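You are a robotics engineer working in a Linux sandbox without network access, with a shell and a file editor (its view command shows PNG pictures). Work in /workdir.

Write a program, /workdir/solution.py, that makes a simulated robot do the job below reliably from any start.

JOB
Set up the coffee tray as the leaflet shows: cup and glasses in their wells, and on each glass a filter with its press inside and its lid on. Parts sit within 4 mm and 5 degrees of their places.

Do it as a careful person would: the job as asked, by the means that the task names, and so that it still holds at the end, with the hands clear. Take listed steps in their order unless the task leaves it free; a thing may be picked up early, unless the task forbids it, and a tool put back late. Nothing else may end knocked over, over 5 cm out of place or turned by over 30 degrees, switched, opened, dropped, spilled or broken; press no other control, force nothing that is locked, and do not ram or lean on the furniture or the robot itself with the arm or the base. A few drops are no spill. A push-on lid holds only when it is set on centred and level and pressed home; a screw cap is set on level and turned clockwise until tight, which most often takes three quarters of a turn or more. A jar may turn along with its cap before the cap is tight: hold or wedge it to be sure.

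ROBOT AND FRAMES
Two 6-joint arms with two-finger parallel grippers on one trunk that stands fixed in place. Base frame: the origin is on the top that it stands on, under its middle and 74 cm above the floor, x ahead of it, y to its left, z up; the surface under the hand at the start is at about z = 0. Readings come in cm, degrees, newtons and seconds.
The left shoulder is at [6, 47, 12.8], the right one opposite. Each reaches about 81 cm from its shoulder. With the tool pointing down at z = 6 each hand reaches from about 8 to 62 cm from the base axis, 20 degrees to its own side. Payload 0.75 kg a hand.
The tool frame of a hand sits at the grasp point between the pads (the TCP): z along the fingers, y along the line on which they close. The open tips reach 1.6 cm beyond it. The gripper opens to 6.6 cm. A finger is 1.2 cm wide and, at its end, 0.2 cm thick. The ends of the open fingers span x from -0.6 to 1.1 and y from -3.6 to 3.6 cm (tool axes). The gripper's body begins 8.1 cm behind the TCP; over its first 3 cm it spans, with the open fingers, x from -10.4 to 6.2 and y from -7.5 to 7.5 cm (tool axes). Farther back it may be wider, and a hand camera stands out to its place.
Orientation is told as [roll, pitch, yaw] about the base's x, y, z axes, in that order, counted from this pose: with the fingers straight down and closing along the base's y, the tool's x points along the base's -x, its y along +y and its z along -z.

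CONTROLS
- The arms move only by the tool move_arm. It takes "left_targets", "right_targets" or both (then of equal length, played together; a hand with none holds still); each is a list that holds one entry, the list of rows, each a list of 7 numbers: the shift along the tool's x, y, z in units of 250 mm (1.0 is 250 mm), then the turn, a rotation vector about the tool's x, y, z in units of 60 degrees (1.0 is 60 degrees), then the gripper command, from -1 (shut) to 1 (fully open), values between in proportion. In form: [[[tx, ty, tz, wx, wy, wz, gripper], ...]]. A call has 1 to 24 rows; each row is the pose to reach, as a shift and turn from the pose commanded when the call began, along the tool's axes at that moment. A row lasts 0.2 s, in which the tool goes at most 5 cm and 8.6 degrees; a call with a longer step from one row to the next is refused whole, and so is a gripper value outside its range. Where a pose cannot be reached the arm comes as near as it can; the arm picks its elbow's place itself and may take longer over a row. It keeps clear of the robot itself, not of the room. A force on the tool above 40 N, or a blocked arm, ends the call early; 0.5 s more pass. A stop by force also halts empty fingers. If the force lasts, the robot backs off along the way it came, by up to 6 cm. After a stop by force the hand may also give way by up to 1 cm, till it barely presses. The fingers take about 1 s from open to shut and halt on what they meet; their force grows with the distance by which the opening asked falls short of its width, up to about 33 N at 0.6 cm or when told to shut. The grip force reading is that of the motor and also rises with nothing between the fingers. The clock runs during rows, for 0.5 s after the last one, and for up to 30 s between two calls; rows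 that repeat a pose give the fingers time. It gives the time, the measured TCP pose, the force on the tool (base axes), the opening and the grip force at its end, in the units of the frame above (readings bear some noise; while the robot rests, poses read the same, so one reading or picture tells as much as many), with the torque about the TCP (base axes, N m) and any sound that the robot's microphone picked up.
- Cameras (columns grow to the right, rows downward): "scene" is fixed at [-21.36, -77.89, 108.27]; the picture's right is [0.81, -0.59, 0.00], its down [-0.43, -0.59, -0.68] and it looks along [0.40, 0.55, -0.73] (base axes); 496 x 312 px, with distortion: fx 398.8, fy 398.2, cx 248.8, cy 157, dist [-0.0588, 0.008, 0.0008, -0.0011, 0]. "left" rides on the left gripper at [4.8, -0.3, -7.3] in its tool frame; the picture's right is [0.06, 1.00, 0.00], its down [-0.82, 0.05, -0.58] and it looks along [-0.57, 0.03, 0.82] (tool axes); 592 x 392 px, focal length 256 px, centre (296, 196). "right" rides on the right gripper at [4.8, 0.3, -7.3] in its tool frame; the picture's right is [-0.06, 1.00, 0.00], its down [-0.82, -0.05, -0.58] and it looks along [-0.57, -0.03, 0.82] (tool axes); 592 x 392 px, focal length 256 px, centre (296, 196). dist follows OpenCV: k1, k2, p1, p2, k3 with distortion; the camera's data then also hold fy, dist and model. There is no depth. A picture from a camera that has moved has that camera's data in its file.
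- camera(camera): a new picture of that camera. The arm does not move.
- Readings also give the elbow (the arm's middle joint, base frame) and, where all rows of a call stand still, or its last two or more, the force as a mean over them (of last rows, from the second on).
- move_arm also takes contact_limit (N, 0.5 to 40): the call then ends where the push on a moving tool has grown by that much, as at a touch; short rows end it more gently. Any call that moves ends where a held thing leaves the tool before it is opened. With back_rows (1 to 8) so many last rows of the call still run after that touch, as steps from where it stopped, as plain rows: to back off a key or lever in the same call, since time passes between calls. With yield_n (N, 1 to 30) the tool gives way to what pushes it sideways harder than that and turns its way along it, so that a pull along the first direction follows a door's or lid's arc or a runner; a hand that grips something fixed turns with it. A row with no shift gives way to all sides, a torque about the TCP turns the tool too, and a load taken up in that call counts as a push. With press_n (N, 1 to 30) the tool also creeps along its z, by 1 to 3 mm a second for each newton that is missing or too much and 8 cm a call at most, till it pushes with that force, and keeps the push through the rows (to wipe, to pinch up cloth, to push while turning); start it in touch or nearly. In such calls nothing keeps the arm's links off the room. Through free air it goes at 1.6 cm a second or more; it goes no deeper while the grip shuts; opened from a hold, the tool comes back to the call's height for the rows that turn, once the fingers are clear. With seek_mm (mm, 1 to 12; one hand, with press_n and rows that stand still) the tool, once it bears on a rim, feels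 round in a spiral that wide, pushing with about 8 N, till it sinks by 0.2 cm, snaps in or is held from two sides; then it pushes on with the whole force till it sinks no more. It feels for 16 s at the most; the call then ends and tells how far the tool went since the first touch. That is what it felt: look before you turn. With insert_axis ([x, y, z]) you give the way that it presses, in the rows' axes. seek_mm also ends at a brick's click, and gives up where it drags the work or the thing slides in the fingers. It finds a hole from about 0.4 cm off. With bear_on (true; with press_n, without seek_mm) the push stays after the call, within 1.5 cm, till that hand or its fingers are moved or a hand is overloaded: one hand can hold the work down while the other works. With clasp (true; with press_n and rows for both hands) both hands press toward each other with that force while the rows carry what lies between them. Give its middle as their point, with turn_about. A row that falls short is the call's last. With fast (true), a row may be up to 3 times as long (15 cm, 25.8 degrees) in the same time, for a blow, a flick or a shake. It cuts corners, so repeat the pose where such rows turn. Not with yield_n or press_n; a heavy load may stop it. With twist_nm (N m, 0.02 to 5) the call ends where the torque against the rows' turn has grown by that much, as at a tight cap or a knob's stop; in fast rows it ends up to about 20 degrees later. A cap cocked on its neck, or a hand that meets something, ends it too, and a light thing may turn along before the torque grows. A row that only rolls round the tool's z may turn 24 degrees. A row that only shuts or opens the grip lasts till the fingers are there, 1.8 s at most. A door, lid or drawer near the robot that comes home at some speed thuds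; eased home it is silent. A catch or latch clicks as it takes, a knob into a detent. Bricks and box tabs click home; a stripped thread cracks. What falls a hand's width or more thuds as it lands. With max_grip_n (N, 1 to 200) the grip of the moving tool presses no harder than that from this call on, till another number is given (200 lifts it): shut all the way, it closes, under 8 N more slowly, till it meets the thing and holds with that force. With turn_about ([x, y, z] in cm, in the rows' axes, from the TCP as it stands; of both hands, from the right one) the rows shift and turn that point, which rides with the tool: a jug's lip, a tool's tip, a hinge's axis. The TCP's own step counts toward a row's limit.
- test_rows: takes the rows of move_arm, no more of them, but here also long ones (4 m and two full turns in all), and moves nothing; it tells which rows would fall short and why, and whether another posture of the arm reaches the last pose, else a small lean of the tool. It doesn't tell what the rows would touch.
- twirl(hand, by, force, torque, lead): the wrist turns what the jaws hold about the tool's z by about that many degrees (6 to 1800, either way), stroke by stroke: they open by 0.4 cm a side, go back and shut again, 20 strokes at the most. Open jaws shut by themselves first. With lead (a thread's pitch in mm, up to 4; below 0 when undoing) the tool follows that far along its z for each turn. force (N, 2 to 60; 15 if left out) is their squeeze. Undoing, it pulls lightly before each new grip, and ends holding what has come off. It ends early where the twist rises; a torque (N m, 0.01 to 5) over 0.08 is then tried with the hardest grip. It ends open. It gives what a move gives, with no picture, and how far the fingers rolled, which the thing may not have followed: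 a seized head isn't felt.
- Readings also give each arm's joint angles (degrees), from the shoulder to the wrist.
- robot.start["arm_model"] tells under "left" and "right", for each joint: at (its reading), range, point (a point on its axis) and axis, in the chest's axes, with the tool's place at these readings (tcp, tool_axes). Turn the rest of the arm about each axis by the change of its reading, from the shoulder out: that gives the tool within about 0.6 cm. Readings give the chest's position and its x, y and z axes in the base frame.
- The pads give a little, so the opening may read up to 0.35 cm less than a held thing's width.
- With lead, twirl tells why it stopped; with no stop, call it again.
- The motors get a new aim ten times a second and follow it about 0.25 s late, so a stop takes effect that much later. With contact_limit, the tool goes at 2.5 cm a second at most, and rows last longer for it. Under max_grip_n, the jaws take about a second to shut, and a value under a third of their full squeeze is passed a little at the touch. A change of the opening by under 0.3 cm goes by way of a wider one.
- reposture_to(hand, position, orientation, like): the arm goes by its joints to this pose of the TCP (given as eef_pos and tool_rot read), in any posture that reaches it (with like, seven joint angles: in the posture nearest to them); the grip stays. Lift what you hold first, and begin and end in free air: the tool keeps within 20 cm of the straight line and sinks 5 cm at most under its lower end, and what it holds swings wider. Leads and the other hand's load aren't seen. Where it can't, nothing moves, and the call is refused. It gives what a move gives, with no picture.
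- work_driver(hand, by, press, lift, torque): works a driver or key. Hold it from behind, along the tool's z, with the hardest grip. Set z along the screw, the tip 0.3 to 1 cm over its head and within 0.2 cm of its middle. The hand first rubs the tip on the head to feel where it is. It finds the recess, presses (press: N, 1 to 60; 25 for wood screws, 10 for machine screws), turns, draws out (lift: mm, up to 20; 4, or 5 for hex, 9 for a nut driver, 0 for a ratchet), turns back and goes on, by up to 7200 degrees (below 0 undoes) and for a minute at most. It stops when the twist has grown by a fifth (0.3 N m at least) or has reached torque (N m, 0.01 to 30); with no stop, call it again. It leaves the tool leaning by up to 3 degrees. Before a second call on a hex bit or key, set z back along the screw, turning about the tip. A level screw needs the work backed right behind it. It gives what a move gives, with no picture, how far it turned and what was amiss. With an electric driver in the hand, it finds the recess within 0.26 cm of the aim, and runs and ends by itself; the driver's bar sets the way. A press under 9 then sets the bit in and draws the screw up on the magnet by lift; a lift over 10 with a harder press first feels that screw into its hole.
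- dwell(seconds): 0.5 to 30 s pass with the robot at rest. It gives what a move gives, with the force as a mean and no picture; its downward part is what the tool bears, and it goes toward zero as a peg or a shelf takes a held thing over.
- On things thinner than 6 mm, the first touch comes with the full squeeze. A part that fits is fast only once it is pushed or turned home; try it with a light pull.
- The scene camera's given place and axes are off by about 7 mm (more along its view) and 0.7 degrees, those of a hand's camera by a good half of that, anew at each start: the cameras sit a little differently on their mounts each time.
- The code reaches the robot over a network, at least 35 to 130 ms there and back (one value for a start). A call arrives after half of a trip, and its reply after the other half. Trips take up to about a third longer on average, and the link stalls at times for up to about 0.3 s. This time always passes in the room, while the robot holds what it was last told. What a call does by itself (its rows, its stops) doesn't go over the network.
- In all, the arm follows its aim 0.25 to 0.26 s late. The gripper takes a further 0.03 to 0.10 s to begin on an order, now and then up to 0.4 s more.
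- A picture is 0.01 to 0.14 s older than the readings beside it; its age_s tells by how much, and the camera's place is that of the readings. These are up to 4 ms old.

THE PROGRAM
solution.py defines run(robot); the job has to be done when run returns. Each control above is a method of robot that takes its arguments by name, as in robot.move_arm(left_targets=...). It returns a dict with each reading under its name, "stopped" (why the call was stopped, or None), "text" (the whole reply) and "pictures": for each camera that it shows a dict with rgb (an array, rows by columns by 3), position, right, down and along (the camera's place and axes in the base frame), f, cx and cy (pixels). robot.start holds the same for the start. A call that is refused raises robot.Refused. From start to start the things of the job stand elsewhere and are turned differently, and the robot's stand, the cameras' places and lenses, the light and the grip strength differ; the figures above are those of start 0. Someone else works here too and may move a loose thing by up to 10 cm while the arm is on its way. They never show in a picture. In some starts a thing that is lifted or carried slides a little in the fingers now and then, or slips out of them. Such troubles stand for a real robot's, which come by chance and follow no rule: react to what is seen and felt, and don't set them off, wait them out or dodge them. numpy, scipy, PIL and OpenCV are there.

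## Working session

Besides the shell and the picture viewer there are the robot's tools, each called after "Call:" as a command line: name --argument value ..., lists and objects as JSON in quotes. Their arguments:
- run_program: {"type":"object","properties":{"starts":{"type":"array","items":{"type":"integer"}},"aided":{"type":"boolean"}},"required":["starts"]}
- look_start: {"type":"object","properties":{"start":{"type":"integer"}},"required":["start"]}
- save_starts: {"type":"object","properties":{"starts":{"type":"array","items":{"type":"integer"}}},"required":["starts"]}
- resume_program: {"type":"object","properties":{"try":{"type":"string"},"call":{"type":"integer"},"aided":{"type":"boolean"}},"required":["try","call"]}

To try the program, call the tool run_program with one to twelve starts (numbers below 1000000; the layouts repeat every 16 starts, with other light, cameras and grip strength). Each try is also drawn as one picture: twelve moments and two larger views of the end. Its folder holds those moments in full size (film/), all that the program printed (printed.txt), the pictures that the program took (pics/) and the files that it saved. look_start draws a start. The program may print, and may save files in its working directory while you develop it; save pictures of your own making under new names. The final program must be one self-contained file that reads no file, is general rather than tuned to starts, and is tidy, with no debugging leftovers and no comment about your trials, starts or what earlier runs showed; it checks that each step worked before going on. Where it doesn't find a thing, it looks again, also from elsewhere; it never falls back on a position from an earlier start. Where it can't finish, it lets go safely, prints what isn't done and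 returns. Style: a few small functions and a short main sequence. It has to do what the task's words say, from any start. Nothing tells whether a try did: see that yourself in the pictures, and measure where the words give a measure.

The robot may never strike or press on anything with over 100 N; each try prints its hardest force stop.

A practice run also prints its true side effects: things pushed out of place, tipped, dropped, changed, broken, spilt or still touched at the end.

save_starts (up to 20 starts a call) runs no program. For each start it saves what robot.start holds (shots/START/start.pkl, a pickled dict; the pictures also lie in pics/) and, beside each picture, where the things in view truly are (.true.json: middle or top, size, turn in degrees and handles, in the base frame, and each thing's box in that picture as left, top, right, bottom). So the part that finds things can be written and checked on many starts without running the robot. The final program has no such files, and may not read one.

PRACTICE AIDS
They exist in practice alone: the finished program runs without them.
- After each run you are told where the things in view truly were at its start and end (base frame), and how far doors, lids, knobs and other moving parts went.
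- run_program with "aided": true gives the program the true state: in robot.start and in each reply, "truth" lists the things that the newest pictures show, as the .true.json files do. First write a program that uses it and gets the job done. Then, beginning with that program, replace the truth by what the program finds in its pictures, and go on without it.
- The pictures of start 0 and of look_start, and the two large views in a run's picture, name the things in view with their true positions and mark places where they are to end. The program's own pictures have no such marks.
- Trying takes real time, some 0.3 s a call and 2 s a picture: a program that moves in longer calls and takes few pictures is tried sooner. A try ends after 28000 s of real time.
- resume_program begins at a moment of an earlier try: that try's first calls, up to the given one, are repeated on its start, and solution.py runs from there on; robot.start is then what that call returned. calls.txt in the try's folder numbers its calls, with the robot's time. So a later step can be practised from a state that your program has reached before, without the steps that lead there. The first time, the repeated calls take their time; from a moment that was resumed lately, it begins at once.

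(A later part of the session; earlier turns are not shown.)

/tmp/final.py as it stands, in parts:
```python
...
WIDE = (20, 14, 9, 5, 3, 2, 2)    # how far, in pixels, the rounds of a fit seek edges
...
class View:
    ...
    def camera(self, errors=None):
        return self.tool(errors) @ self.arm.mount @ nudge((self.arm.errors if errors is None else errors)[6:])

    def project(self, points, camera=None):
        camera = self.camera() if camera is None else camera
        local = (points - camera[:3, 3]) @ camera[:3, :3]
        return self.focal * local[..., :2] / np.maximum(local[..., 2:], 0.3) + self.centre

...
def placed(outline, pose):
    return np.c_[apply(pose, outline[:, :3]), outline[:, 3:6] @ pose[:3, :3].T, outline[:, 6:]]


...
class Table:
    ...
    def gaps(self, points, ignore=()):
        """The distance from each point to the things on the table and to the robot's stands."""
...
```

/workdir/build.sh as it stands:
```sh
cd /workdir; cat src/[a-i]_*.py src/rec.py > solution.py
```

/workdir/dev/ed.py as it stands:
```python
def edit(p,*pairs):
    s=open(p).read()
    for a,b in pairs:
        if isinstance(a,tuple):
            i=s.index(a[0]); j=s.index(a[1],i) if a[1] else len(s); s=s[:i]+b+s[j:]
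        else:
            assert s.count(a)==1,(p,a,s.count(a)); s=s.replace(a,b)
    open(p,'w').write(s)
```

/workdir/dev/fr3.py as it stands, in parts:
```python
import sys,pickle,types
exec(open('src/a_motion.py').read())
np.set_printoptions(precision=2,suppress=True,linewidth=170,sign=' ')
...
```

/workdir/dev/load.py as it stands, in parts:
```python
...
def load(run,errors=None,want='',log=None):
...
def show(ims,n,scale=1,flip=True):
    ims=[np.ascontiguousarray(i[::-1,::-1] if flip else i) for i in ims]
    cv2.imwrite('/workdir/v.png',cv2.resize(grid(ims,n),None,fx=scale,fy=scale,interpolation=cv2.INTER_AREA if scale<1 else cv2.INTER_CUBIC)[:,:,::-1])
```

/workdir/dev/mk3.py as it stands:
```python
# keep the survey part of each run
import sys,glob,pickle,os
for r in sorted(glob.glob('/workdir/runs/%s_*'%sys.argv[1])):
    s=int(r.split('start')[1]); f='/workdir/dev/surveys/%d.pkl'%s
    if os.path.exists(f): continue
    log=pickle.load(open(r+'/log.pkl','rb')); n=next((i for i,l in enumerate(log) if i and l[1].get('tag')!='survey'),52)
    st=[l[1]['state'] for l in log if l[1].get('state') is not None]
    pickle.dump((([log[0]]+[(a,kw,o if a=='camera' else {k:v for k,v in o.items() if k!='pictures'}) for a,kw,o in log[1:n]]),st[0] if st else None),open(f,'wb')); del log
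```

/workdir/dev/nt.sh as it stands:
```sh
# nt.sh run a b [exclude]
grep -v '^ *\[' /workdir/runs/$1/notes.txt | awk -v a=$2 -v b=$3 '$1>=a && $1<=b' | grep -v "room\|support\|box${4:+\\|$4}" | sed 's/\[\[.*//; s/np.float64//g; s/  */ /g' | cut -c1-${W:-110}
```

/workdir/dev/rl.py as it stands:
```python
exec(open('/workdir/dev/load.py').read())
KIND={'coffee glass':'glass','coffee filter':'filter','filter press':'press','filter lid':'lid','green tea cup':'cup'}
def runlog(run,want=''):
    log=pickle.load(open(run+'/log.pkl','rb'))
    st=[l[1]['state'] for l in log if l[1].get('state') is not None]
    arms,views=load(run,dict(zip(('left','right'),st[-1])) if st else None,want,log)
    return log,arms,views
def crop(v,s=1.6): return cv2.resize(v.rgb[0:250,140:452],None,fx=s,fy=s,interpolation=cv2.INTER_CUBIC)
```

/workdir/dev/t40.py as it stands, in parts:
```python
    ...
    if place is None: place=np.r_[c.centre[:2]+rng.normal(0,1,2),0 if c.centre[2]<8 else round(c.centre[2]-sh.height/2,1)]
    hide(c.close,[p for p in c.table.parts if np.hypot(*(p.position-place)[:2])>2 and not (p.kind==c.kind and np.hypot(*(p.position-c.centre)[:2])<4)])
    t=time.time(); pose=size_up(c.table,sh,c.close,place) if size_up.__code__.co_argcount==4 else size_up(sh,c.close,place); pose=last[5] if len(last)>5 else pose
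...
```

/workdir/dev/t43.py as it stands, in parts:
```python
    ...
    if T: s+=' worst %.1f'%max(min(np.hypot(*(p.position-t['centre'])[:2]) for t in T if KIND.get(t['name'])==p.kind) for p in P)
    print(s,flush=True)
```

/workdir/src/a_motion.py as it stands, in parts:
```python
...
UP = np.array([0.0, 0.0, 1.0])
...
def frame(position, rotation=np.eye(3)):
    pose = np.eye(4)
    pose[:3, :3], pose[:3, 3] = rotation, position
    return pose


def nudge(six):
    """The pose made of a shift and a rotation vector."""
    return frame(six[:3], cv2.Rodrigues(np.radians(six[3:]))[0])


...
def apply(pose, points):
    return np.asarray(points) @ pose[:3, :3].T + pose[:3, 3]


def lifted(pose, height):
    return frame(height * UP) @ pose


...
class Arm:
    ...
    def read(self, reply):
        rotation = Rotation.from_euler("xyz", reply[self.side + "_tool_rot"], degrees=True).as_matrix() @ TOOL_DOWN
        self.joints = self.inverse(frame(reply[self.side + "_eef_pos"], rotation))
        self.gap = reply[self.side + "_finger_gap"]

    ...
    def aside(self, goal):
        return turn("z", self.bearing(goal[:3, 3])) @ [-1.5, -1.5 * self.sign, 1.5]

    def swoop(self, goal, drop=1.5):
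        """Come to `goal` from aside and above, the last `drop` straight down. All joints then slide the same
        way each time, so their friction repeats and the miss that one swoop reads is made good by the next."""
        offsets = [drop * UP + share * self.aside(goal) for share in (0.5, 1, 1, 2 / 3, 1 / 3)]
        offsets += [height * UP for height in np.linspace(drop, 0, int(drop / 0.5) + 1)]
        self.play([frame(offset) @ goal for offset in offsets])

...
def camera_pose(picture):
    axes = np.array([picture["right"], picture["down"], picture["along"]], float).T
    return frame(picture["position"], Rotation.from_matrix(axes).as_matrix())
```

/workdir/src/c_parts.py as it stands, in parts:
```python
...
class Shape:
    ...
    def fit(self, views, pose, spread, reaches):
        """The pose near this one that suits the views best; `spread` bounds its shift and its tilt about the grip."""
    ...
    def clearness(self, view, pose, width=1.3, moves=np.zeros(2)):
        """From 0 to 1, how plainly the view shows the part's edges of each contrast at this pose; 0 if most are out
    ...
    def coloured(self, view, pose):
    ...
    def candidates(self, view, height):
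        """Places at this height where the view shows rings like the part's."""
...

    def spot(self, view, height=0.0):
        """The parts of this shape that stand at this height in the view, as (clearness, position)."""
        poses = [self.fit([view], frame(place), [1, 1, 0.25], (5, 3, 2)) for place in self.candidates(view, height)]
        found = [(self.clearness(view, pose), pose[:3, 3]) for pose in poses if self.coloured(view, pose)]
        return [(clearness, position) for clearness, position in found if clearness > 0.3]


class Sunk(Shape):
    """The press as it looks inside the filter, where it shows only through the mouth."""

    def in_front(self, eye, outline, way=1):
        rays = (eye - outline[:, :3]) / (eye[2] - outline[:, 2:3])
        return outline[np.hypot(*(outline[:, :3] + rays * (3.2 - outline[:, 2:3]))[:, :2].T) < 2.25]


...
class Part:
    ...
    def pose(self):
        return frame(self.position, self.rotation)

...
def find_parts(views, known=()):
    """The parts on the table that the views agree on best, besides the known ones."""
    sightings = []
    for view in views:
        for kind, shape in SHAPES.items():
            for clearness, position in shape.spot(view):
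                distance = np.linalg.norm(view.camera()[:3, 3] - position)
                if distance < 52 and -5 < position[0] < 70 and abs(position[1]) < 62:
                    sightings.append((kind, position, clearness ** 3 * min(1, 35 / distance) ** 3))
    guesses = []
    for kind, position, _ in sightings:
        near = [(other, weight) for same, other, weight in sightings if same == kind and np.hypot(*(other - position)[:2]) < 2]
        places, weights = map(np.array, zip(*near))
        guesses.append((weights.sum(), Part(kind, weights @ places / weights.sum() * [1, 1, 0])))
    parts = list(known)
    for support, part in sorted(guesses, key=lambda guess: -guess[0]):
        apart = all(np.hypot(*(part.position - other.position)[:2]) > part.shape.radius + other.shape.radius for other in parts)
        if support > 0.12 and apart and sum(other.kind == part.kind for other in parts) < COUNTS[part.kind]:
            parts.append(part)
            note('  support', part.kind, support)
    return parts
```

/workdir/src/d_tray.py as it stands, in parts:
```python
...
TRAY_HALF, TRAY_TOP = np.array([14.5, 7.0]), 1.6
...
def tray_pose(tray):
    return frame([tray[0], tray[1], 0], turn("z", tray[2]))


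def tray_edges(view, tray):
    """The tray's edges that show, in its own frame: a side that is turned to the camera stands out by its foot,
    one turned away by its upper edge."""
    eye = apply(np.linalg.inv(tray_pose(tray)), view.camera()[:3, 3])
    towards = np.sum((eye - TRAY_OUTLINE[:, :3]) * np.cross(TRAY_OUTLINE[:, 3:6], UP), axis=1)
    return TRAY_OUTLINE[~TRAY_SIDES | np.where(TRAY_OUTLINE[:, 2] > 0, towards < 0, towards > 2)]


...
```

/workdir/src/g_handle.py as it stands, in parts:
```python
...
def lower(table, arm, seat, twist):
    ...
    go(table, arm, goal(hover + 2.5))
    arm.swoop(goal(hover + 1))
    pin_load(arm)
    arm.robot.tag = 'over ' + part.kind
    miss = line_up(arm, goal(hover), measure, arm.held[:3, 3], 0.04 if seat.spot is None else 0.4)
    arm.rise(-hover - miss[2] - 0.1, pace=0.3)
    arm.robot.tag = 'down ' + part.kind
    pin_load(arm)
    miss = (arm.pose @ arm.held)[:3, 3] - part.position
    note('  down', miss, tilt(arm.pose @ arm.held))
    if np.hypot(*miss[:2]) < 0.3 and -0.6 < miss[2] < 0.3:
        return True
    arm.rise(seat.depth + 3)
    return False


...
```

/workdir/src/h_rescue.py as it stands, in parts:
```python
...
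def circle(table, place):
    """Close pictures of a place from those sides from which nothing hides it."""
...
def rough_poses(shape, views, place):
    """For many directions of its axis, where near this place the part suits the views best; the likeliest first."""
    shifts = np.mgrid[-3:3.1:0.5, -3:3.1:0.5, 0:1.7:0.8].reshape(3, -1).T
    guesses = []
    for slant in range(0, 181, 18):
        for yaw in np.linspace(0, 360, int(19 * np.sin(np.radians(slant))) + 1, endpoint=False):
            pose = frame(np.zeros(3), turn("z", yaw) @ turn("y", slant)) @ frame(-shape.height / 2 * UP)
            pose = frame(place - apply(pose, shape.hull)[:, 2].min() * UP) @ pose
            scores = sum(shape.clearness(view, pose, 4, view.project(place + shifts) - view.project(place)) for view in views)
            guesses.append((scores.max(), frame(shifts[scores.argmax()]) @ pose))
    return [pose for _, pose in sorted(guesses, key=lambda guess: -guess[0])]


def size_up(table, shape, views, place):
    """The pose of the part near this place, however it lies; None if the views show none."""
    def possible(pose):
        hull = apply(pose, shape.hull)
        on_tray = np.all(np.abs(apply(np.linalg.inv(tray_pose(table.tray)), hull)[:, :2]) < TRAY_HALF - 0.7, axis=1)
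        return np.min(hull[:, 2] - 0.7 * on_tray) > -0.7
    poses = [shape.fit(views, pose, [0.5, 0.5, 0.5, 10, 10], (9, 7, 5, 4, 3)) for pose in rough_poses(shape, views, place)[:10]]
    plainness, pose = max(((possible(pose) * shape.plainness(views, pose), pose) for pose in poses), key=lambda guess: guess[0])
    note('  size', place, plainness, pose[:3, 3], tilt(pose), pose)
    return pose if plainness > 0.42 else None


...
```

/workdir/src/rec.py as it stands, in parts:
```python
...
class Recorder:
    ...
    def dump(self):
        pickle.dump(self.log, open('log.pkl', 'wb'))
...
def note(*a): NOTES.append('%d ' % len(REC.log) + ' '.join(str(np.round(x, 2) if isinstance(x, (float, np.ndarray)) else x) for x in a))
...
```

```bash
cd /workdir; cat > /tmp/e.py <<'E'
exec(open('dev/ed.py').read())
edit('src/a_motion.py',
('''        offsets = [drop * UP + share * self.aside(goal) for share in (0.5, 1, 1, 2 / 3, 1 / 3)]
''','''        offsets = [(drop + 1.5) * UP] * 2 + [drop * UP + share * self.aside(goal) for share in (1, 1, 2 / 3, 1 / 3)]
'''))
edit('src/c_parts.py',
(('    def spot(self','class Sunk'),'''    def spot(self, view, height=0.0):
        """The parts of this shape that stand at this height in the view, as (clearness, position). Glare can spoil
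        their colours, so a wrong colour only counts against them."""
        poses = [self.fit([view], frame(place), [1, 1, 0.25], (5, 3, 2)) for place in self.candidates(view, height)]
        found = [(self.clearness(view, pose) * (1 if self.coloured(view, pose) else 0.55), pose[:3, 3]) for pose in poses]
        return [(clearness, position) for clearness, position in found if clearness > 0.3]


'''),
("            parts.append(part)\n            note('  support', part.kind, support)\n","            parts.append(part)\n            note('  support', part.kind, support)\n        note('  guess', part.kind, support, part.position)\n"))
edit('src/g_handle.py',
('''    miss = (arm.pose @ arm.held)[:3, 3] - part.position
''','''    miss = apply(arm.pose @ arm.held, part.hold * UP) - apply(part.pose, part.hold * UP)
'''),('< 0.3 and -0.6','< 0.45 and -0.6'))
edit('src/h_rescue.py',
(('    def possible(pose)','    plainness, pose = max'),'''    def rests(pose):
        hull = apply(pose, shape.hull)
        on_tray = np.all(np.abs(apply(np.linalg.inv(tray_pose(table.tray)), hull)[:, :2]) < TRAY_HALF - 0.7, axis=1)
        return np.min(hull[:, 2] - 0.7 * on_tray) > -0.7 and min(hull[:, 2].min(), table.gaps(hull).min()) < 0.7
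    guesses = [frame(place)] + rough_poses(shape, views, place)[:10]
    poses = [shape.fit(views, pose, [0.5, 0.5, 0.5, 10, 10], (9, 7, 5, 4, 3)) for pose in guesses]
'''),('possible(pose) *','rests(pose) *'))
edit('dev/t43.py',("    print(s,flush=True)","""    G=[n[1:] for n in N if n[0]=='  guess']; near=lambda g:[t for t in T if np.hypot(*(g[2]-t['centre'])[:2])<3]
    wrong=[(g[1],g[0],[t['name'][-5:] for t in near(g)]) for g in G if not any(KIND.get(t['name'])==g[0] for t in near(g))]
    for on in (0,1): s+=' | %.2f %s %s'%max([w for w in wrong if bool(w[2])==on],default=(0,'',''))
    print(s[:3]+s[s.index(' n'):] if len(sys.argv)>3 else s,flush=True)"""))
E
python3 /tmp/e.py; (python3 dev/t43.py 0 0 s > /tmp/a.txt 2>&1 & python3 dev/t43.py 1 0 s > /tmp/b.txt 2>&1; wait); sort -n /tmp/a.txt /tmp/b.txt
```

```text
0:  n9 weakest press 1.13 worst 1.4 | 0.07 press [] | 0.14 press ['r lid']
1:  n9 weakest glass 2.02 worst 0.2 | 0.05 press [] | 0.16 press ['r lid']
2:  n9 weakest lid 1.38 worst 0.8 | 0.07 press [] | 0.13 press ['glass']
3:  n9 weakest lid 1.04 worst 0.4 | 0.06 lid [] | 0.14 lid ['ilter']
4:  n9 weakest glass 1.01 worst 1.0 | 0.07 lid [] | 0.08 lid ['ilter']
5:  n9 weakest press 1.04 worst 0.4 | 0.08 press [] | 0.33 press ['r lid']
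6:  n9 weakest cup 1.28 worst 0.6 | 0.07 press [] | 0.08 press ['r lid']
7:  n9 weakest press 1.66 worst 0.7 | 0.06 press [] | 0.28 press ['r lid']
8:  n9 weakest glass 0.85 worst 1.5 | 0.10 press [] | 0.09 press ['r lid']
9:  n9 weakest glass 0.88 worst 0.7 | 0.06 press [] | 0.28 press ['r lid']
10: n9 weakest press 0.99 worst 0.8 | 0.10 press [] | 0.29 press ['r lid']
11: n9 weakest cup 0.87 worst 0.8 | 0.19 press [] | 0.10 press ['r lid']
12: n9 weakest press 1.17 worst 0.4 | 0.06 press [] | 0.52 press ['r lid']
13: n9 weakest lid 1.05 worst 1.0 | 0.04 press [] | 0.39 press ['r lid']
14: n9 weakest lid 1.03 worst 0.8 | 0.26 press [] | 0.13 press ['r lid']
15: n9 weakest glass 0.62 worst 0.6 | 0.09 press [] | 0.18 press ['r lid']
16: n9 weakest press 1.07 worst 1.3 | 0.06 press [] | 0.17 press ['r lid']
17: n9 weakest press 1.98 worst 0.3 | 0.05 press [] | 0.09 press ['r lid']
18: n9 weakest press 1.48 worst 0.9 | 0.06 press [] | 0.14 press ['r lid']
19: n9 weakest cup 0.78 worst 0.4 | 0.11 press [] | 0.25 lid ['ilter']
21: n9 weakest press 0.69 worst 0.5 | 0.10 press [] | 0.28 lid ['ilter']
23: n9 weakest press 0.95 worst 0.8 | 0.06 filter [] | 0.17 press ['r lid']
24: n9 weakest glass 0.86 worst 1.4 | 0.10 press [] | 0.13 press ['r lid']
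25: n9 weakest glass 1.09 worst 0.6 | 0.06 press [] | 0.22 press ['r lid']
26: n9 weakest press 0.95 worst 0.6 | 0.07 press [] | 0.27 press ['r lid']
27: n9 weakest press 0.33 worst 0.7 | 0.05 press [] | 0.13 press ['r lid']
28: n9 weakest press 1.35 worst 0.5 | 0.03 press [] | 0.42 press ['r lid']
29: n9 weakest glass 1.13 worst 1.1 | 0.06 press [] | 0.40 press ['r lid']
30: n9 weakest lid 0.96 worst 0.7 | 0.20 press [] | 0.19 press ['r lid']
31: n9 weakest glass 0.42 worst 0.7 | 0.07 press [] | 0.16 press ['r lid']
32: n9 weakest press 1.19 worst 1.3 | 0.03 press [] | 0.20 press ['r lid']
33: n9 weakest glass 2.34 worst 0.3 | 0.08 glass [] | 0.16 press ['r lid']
34: n9 weakest press 1.62 worst 0.8 | 0.07 press [] | 0.15 press ['r lid']
35: n9 weakest lid 1.09 worst 0.4 | 0.06 press [] | 0.21 lid ['ilter']
36: n9 weakest glass 1.38 worst 1.0 | 0.07 press [] | 0.09 press ['r lid']
37: n9 weakest press 0.64 worst 0.4 | 0.07 press [] | 0.25 press ['r lid']
```

```bash
cd /workdir; sed -i 's/support > 0.12/support > 0.15/' src/c_parts.py; sed -i "/note('  guess'/d" src/c_parts.py; sed -i "s/^    hide(c.close/    c.table.parts=[p for p in c.table.parts if p.seat or p.kind!=c.kind]\n    hide(c.close/" dev/t40.py; (python3 dev/t40.py '^016' > /tmp/a.txt 2>&1 &  python3 dev/t40.py '^017' > /tmp/b.txt 2>&1; wait); cat /tmp/a.txt /tmp/b.txt | grep '<<<\|NONE\|rror'; cat /tmp/a.txt /tmp/b.txt | wc -l; sh build.sh; python3 -c "import solution"
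```

```text
016_1_487    press  n3 true 116 fit 178 plain 0.34 [ 0.34 -1.11 -1.12] z 3.0 low 0.04 3s   <<<
016_2_161    cup    n3 true   0 fit 145 plain 0.55 [-0.46 -0.28  1.79] z 3.0 low 1.61 3s   <<<
016_5_219    cup    n4 true   0 fit 151 plain 0.60 [ 0.13 -0.16  1.54] z 2.2 low 0.65 4s   <<<
016_6_295    press  n3 true   0 fit 163 plain 0.40 [-0.26  0.13  0.28] z 12.4 low 10.76 2s   <<<
016_7_496    press  n3 true   0 fit 163 plain 0.42 [-0.32  0.1   0.16] z 12.4 low 10.64 2s   <<<
016_9_319    press  n3 true   0 fit  55 plain 0.11 [ 2.8   1.21  2.57] z 12.4 low 12.09 2s   <<<
017_4_543    press  n3 true   0 fit  47 plain 0.33 [-0.19  0.18 -0.96] z 15.6 low 11.76 2s   <<<
017_6_522    press  n2 true   0 fit 129 plain 0.59 [ 1.18  1.8  -3.83] z 7.1 low 1.68 1s   <<<
017_6_769    press  n3 true   0 fit   1 plain 0.42 [-0.13  0.38  0.15] z 7.1 low 5.40 2s   <<<
61
```

Call:
run_program --starts '[22,38,39,40,41,42,43,44,45,46,47,48]' --aided true

```text
start 22: the program ran to its end; ended at 555 s after 372 calls; force stops 0; side effects: none; picture: runs/020_start22/film.png
truly, at the start (base frame, cm): coffee tray middle [34.9, 3.0, 0.8], turned -91.0 degrees; coffee glass middle [13.1, 11.3, 3.9], turned -171.0 degrees; coffee filter middle [44.7, 26.0, 2.9], turned -94.0 degrees; filter press middle [11.6, 21.5, 1.9], turned -129.0 degrees; filter lid middle [27.0, 39.3, 1.7], turned -26.0 degrees; coffee glass middle [41.5, -38.6, 3.9], turned -123.0 degrees; coffee filter middle [34.5, -21.7, 2.9], turned -28.0 degrees; filter press middle [47.2, 1.9, 1.9], turned -2.0 degrees; filter lid middle [21.7, -30.7, 1.7], turned -97.0 degrees; green tea cup middle [20.5, -17.8, 2.2], turned 92.0 degrees; leaflet middle [61.7, -2.5, 13.3], turned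 -91.0 degrees
truly, at the end (base frame, cm): coffee tray middle [34.9, 3.0, 0.8], turned -91.0 degrees; coffee glass middle [36.0, 11.5, 4.7], turned -141.0 degrees; coffee filter middle [35.9, 11.5, 10.8], turned -116.0 degrees; filter lid middle [35.8, 11.5, 14.7], turned -56.0 degrees; coffee glass middle [35.7, -5.4, 4.7], turned -82.0 degrees; coffee filter middle [35.7, -5.3, 10.8], turned -15.0 degrees; filter lid middle [35.6, -5.3, 14.7], turned -85.0 degrees; green tea cup middle [32.1, 3.2, 3.0], turned 91.0 degrees
The tray is set.

start 38: the program ran to its end; ended at 565 s after 373 calls; force stops 0; side effects: none; picture: runs/020_start38/film.png
truly, at the start (base frame, cm): coffee tray middle [34.9, 3.0, 0.8], turned -91.0 degrees; coffee glass middle [13.1, 11.3, 3.9], turned -171.0 degrees; coffee filter middle [44.7, 26.0, 2.9], turned -94.0 degrees; filter press middle [11.6, 21.5, 1.9], turned -129.0 degrees; filter lid middle [27.0, 39.3, 1.7], turned -26.0 degrees; coffee glass middle [41.5, -38.6, 3.9], turned -123.0 degrees; coffee filter middle [34.5, -21.7, 2.9], turned -28.0 degrees; filter press middle [47.2, 1.9, 1.9], turned -2.0 degrees; filter lid middle [21.7, -30.7, 1.7], turned -97.0 degrees; green tea cup middle [20.5, -17.8, 2.2], turned 92.0 degrees; leaflet middle [61.7, -2.5, 13.3], turned -91.0 degrees
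truly, at the end (base frame, cm): coffee tray middle [34.9, 3.0, 0.8], turned -91.0 degrees; coffee glass middle [36.1, 11.5, 4.7], turned -142.0 degrees; coffee filter middle [36.0, 11.4, 10.8], turned -115.0 degrees; filter lid middle [36.0, 11.5, 14.7], turned -56.0 degrees; coffee glass middle [35.7, -5.4, 4.7], turned -82.0 degrees; coffee filter middle [35.7, -5.3, 10.8], turned -15.0 degrees; filter lid middle [35.6, -5.4, 14.7], turned -81.0 degrees; green tea cup middle [32.2, 3.2, 3.0], turned 87.0 degrees
The tray is set.

start 39: the program ran to its end; ended at 647 s after 432 calls; force stops 0; side effects: none; picture: runs/020_start39/film.png
truly, at the start (base frame, cm): coffee tray middle [31.9, 3.1, 0.8], turned -86.0 degrees; coffee glass middle [34.5, 24.8, 3.9], turned 64.0 degrees; coffee filter middle [51.8, 30.6, 2.9], turned -96.0 degrees; filter press middle [31.0, 36.9, 1.9], turned -5.0 degrees; filter lid middle [23.7, 24.3, 1.7], turned 95.0 degrees; coffee glass middle [43.6, -35.3, 3.9], turned -172.0 degrees; coffee filter middle [25.6, -25.0, 2.9], turned -167.0 degrees; filter press middle [46.9, -1.3, 1.9], turned 115.0 degrees; filter lid middle [19.5, -42.3, 1.7], turned -31.0 degrees; green tea cup middle [16.9, -4.7, 2.2], turned 108.0 degrees; leaflet middle [63.1, -3.2, 13.3], turned -85.0 degrees
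truly, at the end (base frame, cm): coffee tray middle [31.9, 3.1, 0.8], turned -86.0 degrees; coffee glass middle [32.4, 11.6, 4.7], turned 48.0 degrees; coffee filter middle [32.2, 11.6, 10.8], turned -130.0 degrees; filter lid middle [32.1, 11.6, 14.7], turned 93.0 degrees; coffee glass middle [33.6, -5.2, 4.7], turned -132.0 degrees; coffee filter middle [33.5, -5.1, 10.8], turned -158.0 degrees; filter lid middle [33.5, -5.1, 14.7], turned 9.0 degrees; green tea cup middle [29.2, 2.9, 3.0], turned 124.0 degrees
the glass is not where it was
The tray is set.

start 40: the program ran to its end; ended at 810 s after 536 calls; force stops 0; side effects: none; picture: runs/020_start40/film.png
truly, at the start (base frame, cm): coffee tray middle [31.2, 4.5, 0.8], turned -96.0 degrees; coffee glass middle [51.0, 31.4, 3.9], turned 21.0 degrees; coffee filter middle [15.0, 19.8, 2.9], turned -164.0 degrees; filter press middle [36.6, 28.9, 1.9], turned 104.0 degrees; filter lid middle [12.0, 34.7, 1.7], turned -82.0 degrees; coffee glass middle [6.9, -10.6, 3.9], turned -156.0 degrees; coffee filter middle [18.6, -30.7, 2.9], turned 9.0 degrees; filter press middle [37.4, -24.7, 1.9], turned 128.0 degrees; filter lid middle [45.8, -27.2, 1.7], turned -167.0 degrees; green tea cup middle [18.7, -18.6, 2.2], turned -119.0 degrees; leaflet middle [59.3, 3.8, 13.3], turned -92.0 degrees
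truly, at the end (base frame, cm): coffee tray middle [31.2, 4.5, 0.8], turned -96.0 degrees; coffee filter middle [32.9, 12.8, 10.8], turned -147.0 degrees; filter lid middle [32.8, 12.9, 14.7], turned -67.0 degrees; coffee glass middle [31.3, -4.0, 4.7], turned -175.0 degrees; coffee filter middle [31.4, -3.9, 10.8], turned 19.0 degrees; filter lid middle [31.4, -4.0, 14.7], turned -137.0 degrees; green tea cup middle [28.4, 4.6, 3.0], turned -93.0 degrees
the tray is not where it was
the glass is not where it was
The tray is set.

start 41: the program ran to its end; ended at 619 s after 415 calls; force stops 0; side effects: none; picture: runs/020_start41/film.png
truly, at the start (base frame, cm): coffee tray middle [25.5, 3.5, 0.8], turned -89.0 degrees; coffee glass middle [31.4, 48.9, 3.9], turned -56.0 degrees; coffee filter middle [5.2, 22.5, 2.9], turned 117.0 degrees; filter press middle [37.9, 17.8, 1.9], turned 72.0 degrees; filter lid middle [30.3, 25.9, 1.7], turned 102.0 degrees; coffee glass middle [38.0, -23.0, 3.9], turned -137.0 degrees; coffee filter middle [49.9, -24.7, 2.9], turned 175.0 degrees; filter press middle [29.2, -15.7, 1.9], turned -79.0 degrees; filter lid middle [28.0, -24.2, 1.7], turned -113.0 degrees; green tea cup middle [11.0, -3.1, 2.2], turned 27.0 degrees; leaflet middle [59.2, 2.5, 13.3], turned -90.0 degrees
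truly, at the end (base frame, cm): coffee tray middle [25.5, 3.5, 0.8], turned -89.0 degrees; coffee glass middle [26.4, 12.0, 4.7], turned -120.0 degrees; coffee filter middle [26.3, 12.0, 10.8], turned 149.0 degrees; filter lid middle [26.2, 12.0, 14.7], turned 81.0 degrees; coffee glass middle [26.7, -5.0, 4.7], turned -109.0 degrees; coffee filter middle [26.7, -4.9, 10.8], turned -134.0 degrees; filter lid middle [26.6, -5.0, 14.7], turned -97.0 degrees; green tea cup middle [22.7, 3.4, 3.0], turned 16.0 degrees
The tray is set.

start 42: the program ran to its end; ended at 535 s after 367 calls; force stops 0; side effects: none; picture: runs/020_start42/film.png
truly, at the start (base frame, cm): coffee tray middle [33.1, -11.2, 0.8], turned -98.0 degrees; coffee glass middle [43.4, 29.0, 3.9], turned -121.0 degrees; coffee filter middle [19.4, 32.3, 2.9], turned -55.0 degrees; filter press middle [46.4, 10.5, 1.9], turned -24.0 degrees; filter lid middle [24.5, 15.9, 1.7], turned 102.0 degrees; coffee glass middle [41.5, -44.4, 3.9], turned -108.0 degrees; coffee filter middle [42.7, -33.7, 2.9], turned 86.0 degrees; filter lid middle [14.5, -18.6, 1.7], turned -76.0 degrees; green tea cup middle [11.1, -3.1, 2.2], turned 130.0 degrees; leaflet middle [64.6, -18.1, 13.3], turned -85.0 degrees
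truly, at the end (base frame, cm): coffee tray middle [33.0, -11.2, 0.8], turned -98.0 degrees; coffee glass middle [35.2, -2.9, 4.7], turned -157.0 degrees; coffee filter middle [35.1, -3.0, 10.8], turned -16.0 degrees; filter lid middle [35.0, -3.0, 14.7], turned 102.0 degrees; coffee glass middle [33.0, -19.7, 4.7], turned -61.0 degrees; coffee filter middle [33.1, -19.7, 10.8], turned 105.0 degrees; filter lid middle [33.0, -19.7, 14.7], turned -100.0 degrees; green tea cup middle [30.1, -10.8, 3.0], turned 97.0 degrees
The tray is set.

start 43: the program ran to its end; ended at 559 s after 354 calls; force stops 0; side effects: none; picture: runs/020_start43/film.png
truly, at the start (base frame, cm): coffee tray middle [32.0, -4.7, 0.8], turned -110.0 degrees; coffee glass middle [50.7, 25.2, 3.9], turned -29.0 degrees; coffee filter middle [36.8, 21.1, 2.9], turned -142.0 degrees; filter press middle [32.9, 35.3, 1.9], turned -71.0 degrees; filter lid middle [13.3, 30.9, 1.7], turned 160.0 degrees; coffee glass middle [43.5, -41.9, 3.9], turned -85.0 degrees; coffee filter middle [24.1, -27.6, 2.9], turned -97.0 degrees; filter press middle [5.0, -25.7, 1.9], turned -89.0 degrees; filter lid middle [5.1, -10.4, 1.7], turned 161.0 degrees; green tea cup middle [34.3, -32.4, 2.2], turned 177.0 degrees; leaflet middle [59.4, -8.3, 13.3], turned -92.0 degrees
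truly, at the end (base frame, cm): coffee tray middle [32.0, -4.7, 0.8], turned -110.0 degrees; coffee glass middle [35.8, 2.9, 4.7], turned -59.0 degrees; coffee filter middle [35.8, 3.0, 10.8], turned -157.0 degrees; filter lid middle [35.9, 3.0, 14.7], turned 169.0 degrees; coffee glass middle [30.2, -13.0, 4.7], turned -43.0 degrees; coffee filter middle [30.2, -13.0, 10.8], turned -91.0 degrees; filter lid middle [30.1, -13.1, 14.7], turned 132.0 degrees; green tea cup middle [29.4, -3.7, 3.0], turned -149.0 degrees
The tray is set.

start 44: the program ran to its end; ended at 714 s after 465 calls; force stops 0; side effects: none; picture: runs/020_start44/film.png
truly, at the start (base frame, cm): coffee tray middle [23.5, -1.0, 0.8], turned 54.0 degrees; coffee glass middle [44.3, 0.3, 3.9], turned 71.0 degrees; coffee filter middle [20.0, 26.3, 2.9], turned -113.0 degrees; filter press middle [38.0, 19.6, 1.9], turned 153.0 degrees; filter lid middle [38.2, 33.2, 1.7], turned 131.0 degrees; coffee glass middle [39.7, -32.4, 3.9], turned -180.0 degrees; coffee filter middle [31.6, -23.0, 2.9], turned -90.0 degrees; filter press middle [22.7, -33.5, 1.9], turned 172.0 degrees; filter lid middle [43.9, -15.3, 1.7], turned -117.0 degrees; green tea cup middle [17.1, -23.4, 2.2], turned -150.0 degrees; leaflet middle [63.0, 4.6, 13.3], turned -95.0 degrees
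truly, at the end (base frame, cm): coffee tray middle [23.5, -1.0, 0.8], turned 54.0 degrees; coffee glass middle [27.8, 6.4, 4.7], turned 60.0 degrees; coffee filter middle [27.6, 6.5, 10.8], turned -118.0 degrees; filter lid middle [27.6, 6.6, 14.7], turned 93.0 degrees; coffee glass middle [17.8, -7.3, 4.7], turned -130.0 degrees; coffee filter middle [17.8, -7.4, 10.8], turned -60.0 degrees; filter lid middle [17.8, -7.5, 14.7], turned -85.0 degrees; green tea cup middle [25.8, -2.7, 3.0], turned -160.0 degrees
the cup is not where it was
The tray is set.

start 45: the program ran to its end; ended at 586 s after 394 calls; force stops 0; side effects: none; picture: runs/020_start45/film.png
truly, at the start (base frame, cm): coffee tray middle [41.1, -4.7, 0.8], turned -93.0 degrees; coffee glass middle [53.4, 24.3, 3.9], turned -144.0 degrees; coffee filter middle [20.2, 1.1, 2.9], turned 25.0 degrees; filter press middle [37.8, 24.8, 1.9], turned 93.0 degrees; filter lid middle [33.4, 36.8, 1.7], turned 69.0 degrees; coffee glass middle [56.2, -40.8, 3.9], turned -61.0 degrees; coffee filter middle [27.0, -38.1, 2.9], turned -122.0 degrees; filter press middle [40.2, -30.0, 1.9], turned 28.0 degrees; filter lid middle [52.8, -25.2, 1.7], turned 4.0 degrees; green tea cup middle [18.4, -15.5, 2.2], turned -52.0 degrees; leaflet middle [70.3, -6.9, 13.3], turned -94.0 degrees
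truly, at the end (base frame, cm): coffee tray middle [41.1, -4.7, 0.8], turned -93.0 degrees; coffee glass middle [42.6, 3.7, 4.7], turned -168.0 degrees; coffee filter middle [42.5, 3.7, 10.8], turned 47.0 degrees; filter lid middle [42.4, 3.7, 14.7], turned 39.0 degrees; coffee glass middle [41.7, -13.2, 4.7], turned -25.0 degrees; coffee filter middle [41.8, -13.2, 10.8], turned -102.0 degrees; filter lid middle [41.8, -13.2, 14.7], turned 24.0 degrees; green tea cup middle [38.4, -4.6, 3.0], turned -68.0 degrees
The tray is set.

start 46: the program ran to its end; ended at 522 s after 348 calls; force stops 0; side effects: none; picture: runs/020_start46/film.png
truly, at the start (base frame, cm): coffee tray middle [44.0, 8.0, 0.8], turned -87.0 degrees; coffee glass middle [51.0, 36.5, 3.9], turned -146.0 degrees; coffee filter middle [16.0, 15.0, 2.9], turned 165.0 degrees; filter press middle [48.8, 49.5, 1.9], turned 35.0 degrees; filter lid middle [38.8, 32.2, 1.7], turned 161.0 degrees; coffee glass middle [39.7, -40.4, 3.9], turned -57.0 degrees; coffee filter middle [47.3, -17.2, 2.9], turned -127.0 degrees; filter press middle [33.9, -22.5, 1.9], turned 82.0 degrees; filter lid middle [35.7, -31.2, 1.7], turned -94.0 degrees; green tea cup middle [22.8, -11.4, 2.2], turned 68.0 degrees; leaflet middle [68.1, -0.4, 13.3], turned -98.0 degrees
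truly, at the end (base frame, cm): coffee tray middle [44.0, 8.0, 0.8], turned -87.0 degrees; coffee glass middle [44.5, 16.5, 4.7], turned -171.0 degrees; coffee filter middle [44.4, 16.6, 10.8], turned -162.0 degrees; filter lid middle [44.4, 16.6, 14.7], turned 147.0 degrees; coffee glass middle [45.5, -0.5, 4.7], turned -18.0 degrees; coffee filter middle [45.5, -0.5, 10.8], turned -113.0 degrees; filter lid middle [45.4, -0.6, 14.7], turned -72.0 degrees; green tea cup middle [41.3, 7.8, 3.0], turned 94.0 degrees
The tray is set.

start 47: the program ran to its end; ended at 636 s after 429 calls; force stops 0; side effects: none; picture: runs/020_start47/film.png
truly, at the start (base frame, cm): coffee tray middle [33.6, -6.8, 0.8], turned -89.0 degrees; coffee glass middle [58.9, 19.2, 3.9], turned 138.0 degrees; coffee filter middle [20.8, 24.6, 2.9], turned 128.0 degrees; filter press middle [45.8, -13.7, 1.9], turned 38.0 degrees; filter lid middle [39.1, 21.6, 1.7], turned -57.0 degrees; coffee glass middle [42.4, -45.2, 3.9], turned -37.0 degrees; coffee filter middle [29.4, -29.2, 2.9], turned -62.0 degrees; filter press middle [45.3, -32.4, 1.9], turned 90.0 degrees; filter lid middle [5.8, -23.1, 1.7], turned 9.0 degrees; green tea cup middle [18.9, 7.5, 2.2], turned -43.0 degrees; leaflet middle [62.6, -13.2, 13.3], turned -91.0 degrees
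truly, at the end (base frame, cm): coffee tray middle [33.6, -6.8, 0.8], turned -89.0 degrees; coffee glass middle [34.5, 1.6, 4.7], turned 108.0 degrees; coffee filter middle [34.5, 1.5, 10.8], turned 128.0 degrees; filter lid middle [34.5, 1.6, 14.7], turned -75.0 degrees; coffee glass middle [34.8, -15.3, 4.7], turned -1.0 degrees; coffee filter middle [34.8, -15.3, 10.8], turned -52.0 degrees; filter lid middle [34.7, -15.4, 14.7], turned -31.0 degrees; green tea cup middle [30.9, -6.8, 3.0], turned -62.0 degrees
the glass is not where it was
The tray is set.

start 48: the program ran to its end; ended at 576 s after 380 calls; force stops 0; side effects: none; picture: runs/020_start48/film.png
truly, at the start (base frame, cm): coffee tray middle [30.0, 1.4, 0.8], turned -24.0 degrees; coffee glass middle [31.1, 38.3, 3.9], turned -107.0 degrees; coffee filter middle [37.2, 22.1, 2.9], turned 112.0 degrees; filter press middle [56.0, 41.7, 1.9], turned 121.0 degrees; filter lid middle [41.7, 38.9, 1.7], turned 71.0 degrees; coffee glass middle [48.7, -17.8, 3.9], turned 98.0 degrees; coffee filter middle [38.2, -19.4, 2.9], turned -72.0 degrees; filter press middle [48.5, -28.9, 1.9], turned 80.0 degrees; filter lid middle [39.3, -40.6, 1.7], turned 73.0 degrees; leaflet middle [66.7, 7.2, 13.3], turned -83.0 degrees
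truly, at the end (base frame, cm): coffee tray middle [30.0, 1.4, 0.8], turned -24.0 degrees; coffee glass middle [22.7, 5.8, 4.7], turned -155.0 degrees; coffee filter middle [22.7, 5.8, 10.8], turned 83.0 degrees; filter lid middle [22.7, 5.9, 14.7], turned 16.0 degrees; coffee glass middle [38.2, -1.2, 4.7], turned 119.0 degrees; coffee filter middle [38.2, -1.2, 10.8], turned -57.0 degrees; filter lid middle [38.1, -1.2, 14.7], turned 120.0 degrees; green tea cup middle [28.9, -1.0, 3.0], turned 148.0 degrees
The tray is set.
```

```bash
cd /workdir; python3 dev/ev.py 020 | cut -c1-110; python3 dev/mk3.py 020; cat > dev/mv.py <<'E'
# for each "not where it was": did a thing really move?
import sys,glob,pickle,numpy as np,re
for r in sorted(glob.glob('/workdir/runs/%s_*'%sys.argv[1])):
    S=[l.split(None,2) for l in open(r+'/notes.txt') if 'SETBACK' in l and 'not where' in l]
    if not S: continue
    log=pickle.load(open(r+'/log.pkl','rb'))
    first=[t for l in log[:66] if l[0]=='camera' for t in l[2].get('truth',[])]
    for i,_,txt in S:
        i=int(i); later=[t for l in log[i-1:i+42] if l[0]=='camera' for t in l[2].get('truth',[]) if t['centre'][2]<4.2 and t['tilt']<3 and abs(t['centre'][2]-3)>.05]
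        d=max((min(np.linalg.norm(np.subtract(t['centre'],u['centre'])) for u in first if u['name']==t['name']),t['name']) for t in later)
        print(r.split('start')[-1],i,txt.strip(),'| moved %.1f %s'%d,log[i-1][1]['tag'])
    del log
E
python3 dev/mv.py 020; python3 dev/mv.py 018; sh dev/nt.sh 020_start40 66 78 | tail -4; grep -h '  over' runs/020_*/notes.txt | awk '{print $3}' | sort | uniq -c | tr '\n' ';'; echo; grep -h '  over' runs/018_*/notes.txt | awk '{print $3}' | sort | uniq -c | tr '\n' ';'
cat > /tmp/e.py <<'E'
exec(open('dev/ed.py').read())
edit('src/h_rescue.py',
('suits the views best; the likeliest first."""','suits the views best: upright, and the likeliest."""'),
('    return [pose for _, pose in sorted(guesses, key=lambda guess: -guess[0])]','    return [pose for _, pose in guesses[:1] + sorted(guesses[1:], key=lambda guess: -guess[0])[:9]]'),
('rough_poses(shape, views, place)[:10]','rough_poses(shape, views, place)'))
E
python3 /tmp/e.py; python3 dev/t40.py 'cup t0'
```

```text
22 9 g1.3 f2.2 p3.5 l2.6 g0.5 f1.5 p3.5 l2.5 c1.5 | 
38 9 g1.3 f2.2 p3.2 l1.9 g0.6 f0.9 p1.7 l0.5 c1.8 | 
39 9 g1.5 f2.1 p3.1 l2.1 g1.1 f1.2 p2.5 l2.1 c0.9 | 124  glass is not where it was
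40 9 g0.6 f1.8 p2.5 l1.1 g1.0 f1.9 p2.9 l2.9 c1.9 | 80  tray is not where it was; 173  glass is not where it w
41 9 g0.6 f1.0 p0.9 l0.5 g0.5 f0.5 p1.3 l1.5 c0.5 | 
42 9 g2.0 f3.0 p2.0 l2.0 g0.3 f1.1 p1.7 l1.9 c1.3 | 
43 9 g1.7 f1.7 p1.7 l1.0 g0.7 f0.7 p0.8 l0.8 c0.5 | 
44 9 g1.3 f0.9 p1.9 l1.6 g1.1 f1.5 p0.1 l2.4 c0.6 | 68  cup is not where it was
45 9 g0.6 f1.5 p0.6 l1.5 g0.7 f0.6 p0.6 l1.5 c1.1 | 
46 9 g0.9 f0.9 p0.9 l1.7 g0.7 f1.6 p2.6 l1.6 c1.1 | 
47 9 g0.6 f0.6 p0.6 l1.3 g1.3 f2.2 p3.2 l1.3 c1.1 | 104  glass is not where it was
48 9 g0.6 f0.6 p0.9 l0.9 g0.7 f0.7 p1.4 l1.4 c1.6 | 
39 124 the glass is not where it was | moved 9.8 coffee glass ready glass
40 80 the tray is not where it was | moved 23.2 green tea cup peek cup
40 173 the glass is not where it was | moved 7.1 coffee glass hover glass
44 68 the cup is not where it was | moved 8.2 green tea cup hover cup
47 104 the glass is not where it was | moved 6.7 coffee glass ready glass
16 67 the cup is not where it was | moved 7.5 green tea cup hover cup
18 96 the glass is not where it was | moved 6.6 coffee glass hover glass
19 345 the lid is not where it was | moved 7.0 filter lid hover lid
24 76 the tray is not where it was | moved 27.1 green tea cup peek cup
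24 366 the press is not where it was | moved 5.1 filter press ready press
25 254 the press is not where it was | moved 9.9 filter press hover press
73 over 2 [ 0.04 -0.07 0.02]
75 pin cup [-0.03 -0.02 -0. ] 0.77
75 miss [-0.04 -0.15 -0.03]
78 held [ 0.05 -0. 0.03 0.03 -0.55 0. ] 0.69 4.76
    218 0;    184 1;     96 2;     57 3;     40 4;     29 5;     17 6;     11 7;
    189 0;    150 1;     77 2;     48 3;     29 4;     17 5;     12 6;     10 7;016_0_200    cup    n3 true   0 fit   0 plain 0.90 [-0.11 -0.26  0.07] z 3.8 low 1.70 2s 
016_10_224   cup    n3 true   0 fit   0 plain 0.85 [ 0.35 -0.04 -0.23] z 2.2 low -0.19 2s 
016_1_215    cup    n4 true   0 fit   0 plain 0.89 [-0.13 -0.13  0.02] z 2.2 low 0.05 3s 
016_2_161    cup    n3 true   0 fit   1 plain 0.90 [-0.53  0.21 -0.14] z 3.0 low 0.69 2s 
016_5_219    cup    n4 true   0 fit   0 plain 0.84 [ 0.06 -0.02  0.03] z 2.2 low 0.08 4s 
016_9_217    cup    n3 true   0 fit   0 plain 0.81 [ 0.29 -0.03  0.05] z 2.2 low 0.09 3s 
017_0_131    cup    n3 true   0 fit   0 plain 0.94 [-0.11 -0.76 -0.1 ] z 3.8 low 1.54 3s 
017_11_131   cup    n4 true   0 fit   0 plain 0.91 [-0.15  0.52 -0.04] z 3.8 low 1.60 4s 
```

```bash
cd /workdir; cat > dev/bias.py <<'E'
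exec(open('/workdir/dev/rl.py').read())
C={'glass':4.7,'filter':10.8,'press':12.4,'lid':14.7}; U={'filter':'glass','press':'filter','lid':'filter'}; rows=[]
for r in sorted(sum([glob.glob('/workdir/runs/%s_*'%p) for p in sys.argv[1:]],[])):
    log=pickle.load(open(r+'/log.pkl','rb')); last={}
    for i,(n,kw,o) in enumerate(log):
        if n!='camera': continue
        for t in o['truth']:
            k=KIND.get(t['name'])
            if k in C and abs(t['centre'][2]-C[k])<.25: last.setdefault(k,[]).append(np.array(t['centre']))
        for step in ('over ','down ','after '):
          if kw['tag'].startswith(step) and kw['tag'][len(step):] in U and (step!='over ' or log[i+2][1]['tag'].startswith('down')):
            k=kw['tag'].split()[1]; P=camera_pose(o['pictures'][kw['camera']]); near=lambda L:min(L[::-1],key=lambda c:round(np.hypot(*(c-P[:3,3])[:2])/3))
            mine=[np.array(t['centre']) for t in o['truth'] if KIND.get(t['name'])==k and t['centre'][2]>8]
            if not mine: continue
            a=min(mine,key=lambda c:np.hypot(*(c-P[:3,3]-P[:3,2]*10)[:2])); b=[c for c in last[U[k]] if np.hypot(*(c-a)[:2])<1]
            if not b: continue
            side=P[:2,0]/np.linalg.norm(P[:2,0]); fwd=np.array([side[1],-side[0]]); fwd*=np.sign(fwd@P[:2,2]); d=(a-b[-1])[:2]*10
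            rows.append((k,step,kw['camera'],d@fwd,d@side,np.degrees(np.arccos(-P[2,2]))-35))
    del log
pickle.dump(rows,open('/tmp/bias.pkl','wb'))
for k in U:
  for step in ('over ','down ','after '):
    for s in ('left','right'):
        a=np.array([r[3:] for r in rows if r[:3]==(k,step,s)])
        if len(a): print('%-6s %-6s %-5s n%d mean'%(k,step,s,len(a)),a[:,:2].mean(0),'sd',a[:,:2].std(0),'max %.1f'%np.hypot(*a[:,:2].T).max(),'slope fwd/lean %.3f'%np.polyfit(a[:,2],a[:,0],1)[0])
E
python3 dev/bias.py 018 019 020
cat > /tmp/v.py <<'E'
exec(open('/workdir/dev/rl.py').read())
note=print; ims=[]
for run in ('018_start24','020_start40'):
  log,arms,views=runlog('runs/'+run,'peek cup'); v=views[0]
  tray=log[v.call][1]['known'][0]; print(v.joints,log[v.call][2]['pictures'][v.arm.side]['age_s'],tray,log[v.call-1][2]['stopped'])
  for R in (WIDE,WIDE[2:],WIDE[4:]):
    e=tray_edges(v,tray); f,g,s=fit(lambda x:[(v,v.camera(),placed(e,lifted(tray_pose(x),x[3])))],np.r_[tray,0],[1,1,2,.2],R); print(f-np.r_[tray,0],g,s)
  f,g,s=fit(lambda x:[(v,v.camera()@nudge(x),placed(e,tray_pose(tray)))],np.zeros(6),[.5,.5,.5,2,2,2],WIDE); print(f,g,s)
  im=v.rgb.copy()
  for x,y in v.project(placed(e,tray_pose(tray))[:,:3]): cv2.circle(im,(int(x*8),int(y*8)),8,(255,0,255),-1,cv2.LINE_AA,3)
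  ims.append(im); del log
show(ims,2)
E
python3 /tmp/v.py
```

```text
filter over   left  n32 mean [ 0.29 -0.13] sd [ 0.75  0.71] max 2.2 slope fwd/lean -0.006
filter over   right n36 mean [ 0.56 -0.11] sd [ 0.69  0.63] max 2.2 slope fwd/lean -0.027
filter down   left  n32 mean [ 0.7  -0.27] sd [ 0.63  0.67] max 2.0 slope fwd/lean -0.011
filter down   right n36 mean [ 0.75 -0.04] sd [ 0.75  0.69] max 2.2 slope fwd/lean -0.011
filter after  left  n32 mean [ 0.6  -0.21] sd [ 0.63  0.63] max 2.0 slope fwd/lean 0.022
filter after  right n36 mean [ 0.63 -0.01] sd [ 0.63  0.61] max 2.0 slope fwd/lean -0.023
press  over   left  n35 mean [-1.39 -0.09] sd [ 0.77  0.75] max 3.2 slope fwd/lean -0.049
press  over   right n32 mean [-0.52 -0.12] sd [ 0.95  0.68] max 2.2 slope fwd/lean -0.078
press  down   left  n35 mean [-0.38 -0.21] sd [ 0.67  0.63] max 2.2 slope fwd/lean -0.035
press  down   right n32 mean [-0.21  0.18] sd [ 0.66  0.55] max 1.4 slope fwd/lean -0.029
press  after  left  n35 mean [-0.48 -0.14] sd [ 0.74  0.59] max 2.0 slope fwd/lean -0.012
press  after  right n31 mean [-0.37  0.32] sd [ 0.61  0.52] max 1.4 slope fwd/lean -0.021
lid    over   left  n36 mean [-0.77  0.13] sd [ 0.53  0.52] max 2.2 slope fwd/lean -0.011
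lid    over   right n36 mean [-0.64 -0.08] sd [ 1.52  0.64] max 7.6 slope fwd/lean -0.032
lid    down   left  n36 mean [-0.64 -0.03] sd [ 0.67  0.54] max 1.4 slope fwd/lean 0.006
lid    down   right n36 mean [-0.49 -0.02] sd [ 1.43  0.67] max 7.3 slope fwd/lean -0.002
lid    after  left  n33 mean [-0.56 -0.06] sd [ 0.58  0.54] max 1.4 slope fwd/lean 0.009
lid    after  right n34 mean [-0.66  0.04] sd [ 0.58  0.54] max 2.0 slope fwd/lean 0.012
[ 52.8   54.24  27.79   4.17 101.62 -10.13] 0.046 [  31.74    4.72  265.56] None
[-0.04 -0.71  0.28 -0.04] 19 90
[-0.02 -0.72  0.3  -0.04] 17 89
[ 0.13 -0.41 -0.97 -0.02] 13 95
[-0.17  0.41 -0.23 -1.61  0.24  0.31] 65 90
[ 55.4   53.61  23.3    4.48 106.82  -7.31] 0.025 [  31.81    4.8   265.67] None
[-0.21 -0.94  0.11 -0.02] 21 120
[ 0.04 -0.75 -0.58 -0.01] 10 124
[ 0.07 -0.24 -0.62 -0.01] 9 130
[-0.24  0.51 -0.46 -2.2   0.52  0.09] 67 119
```

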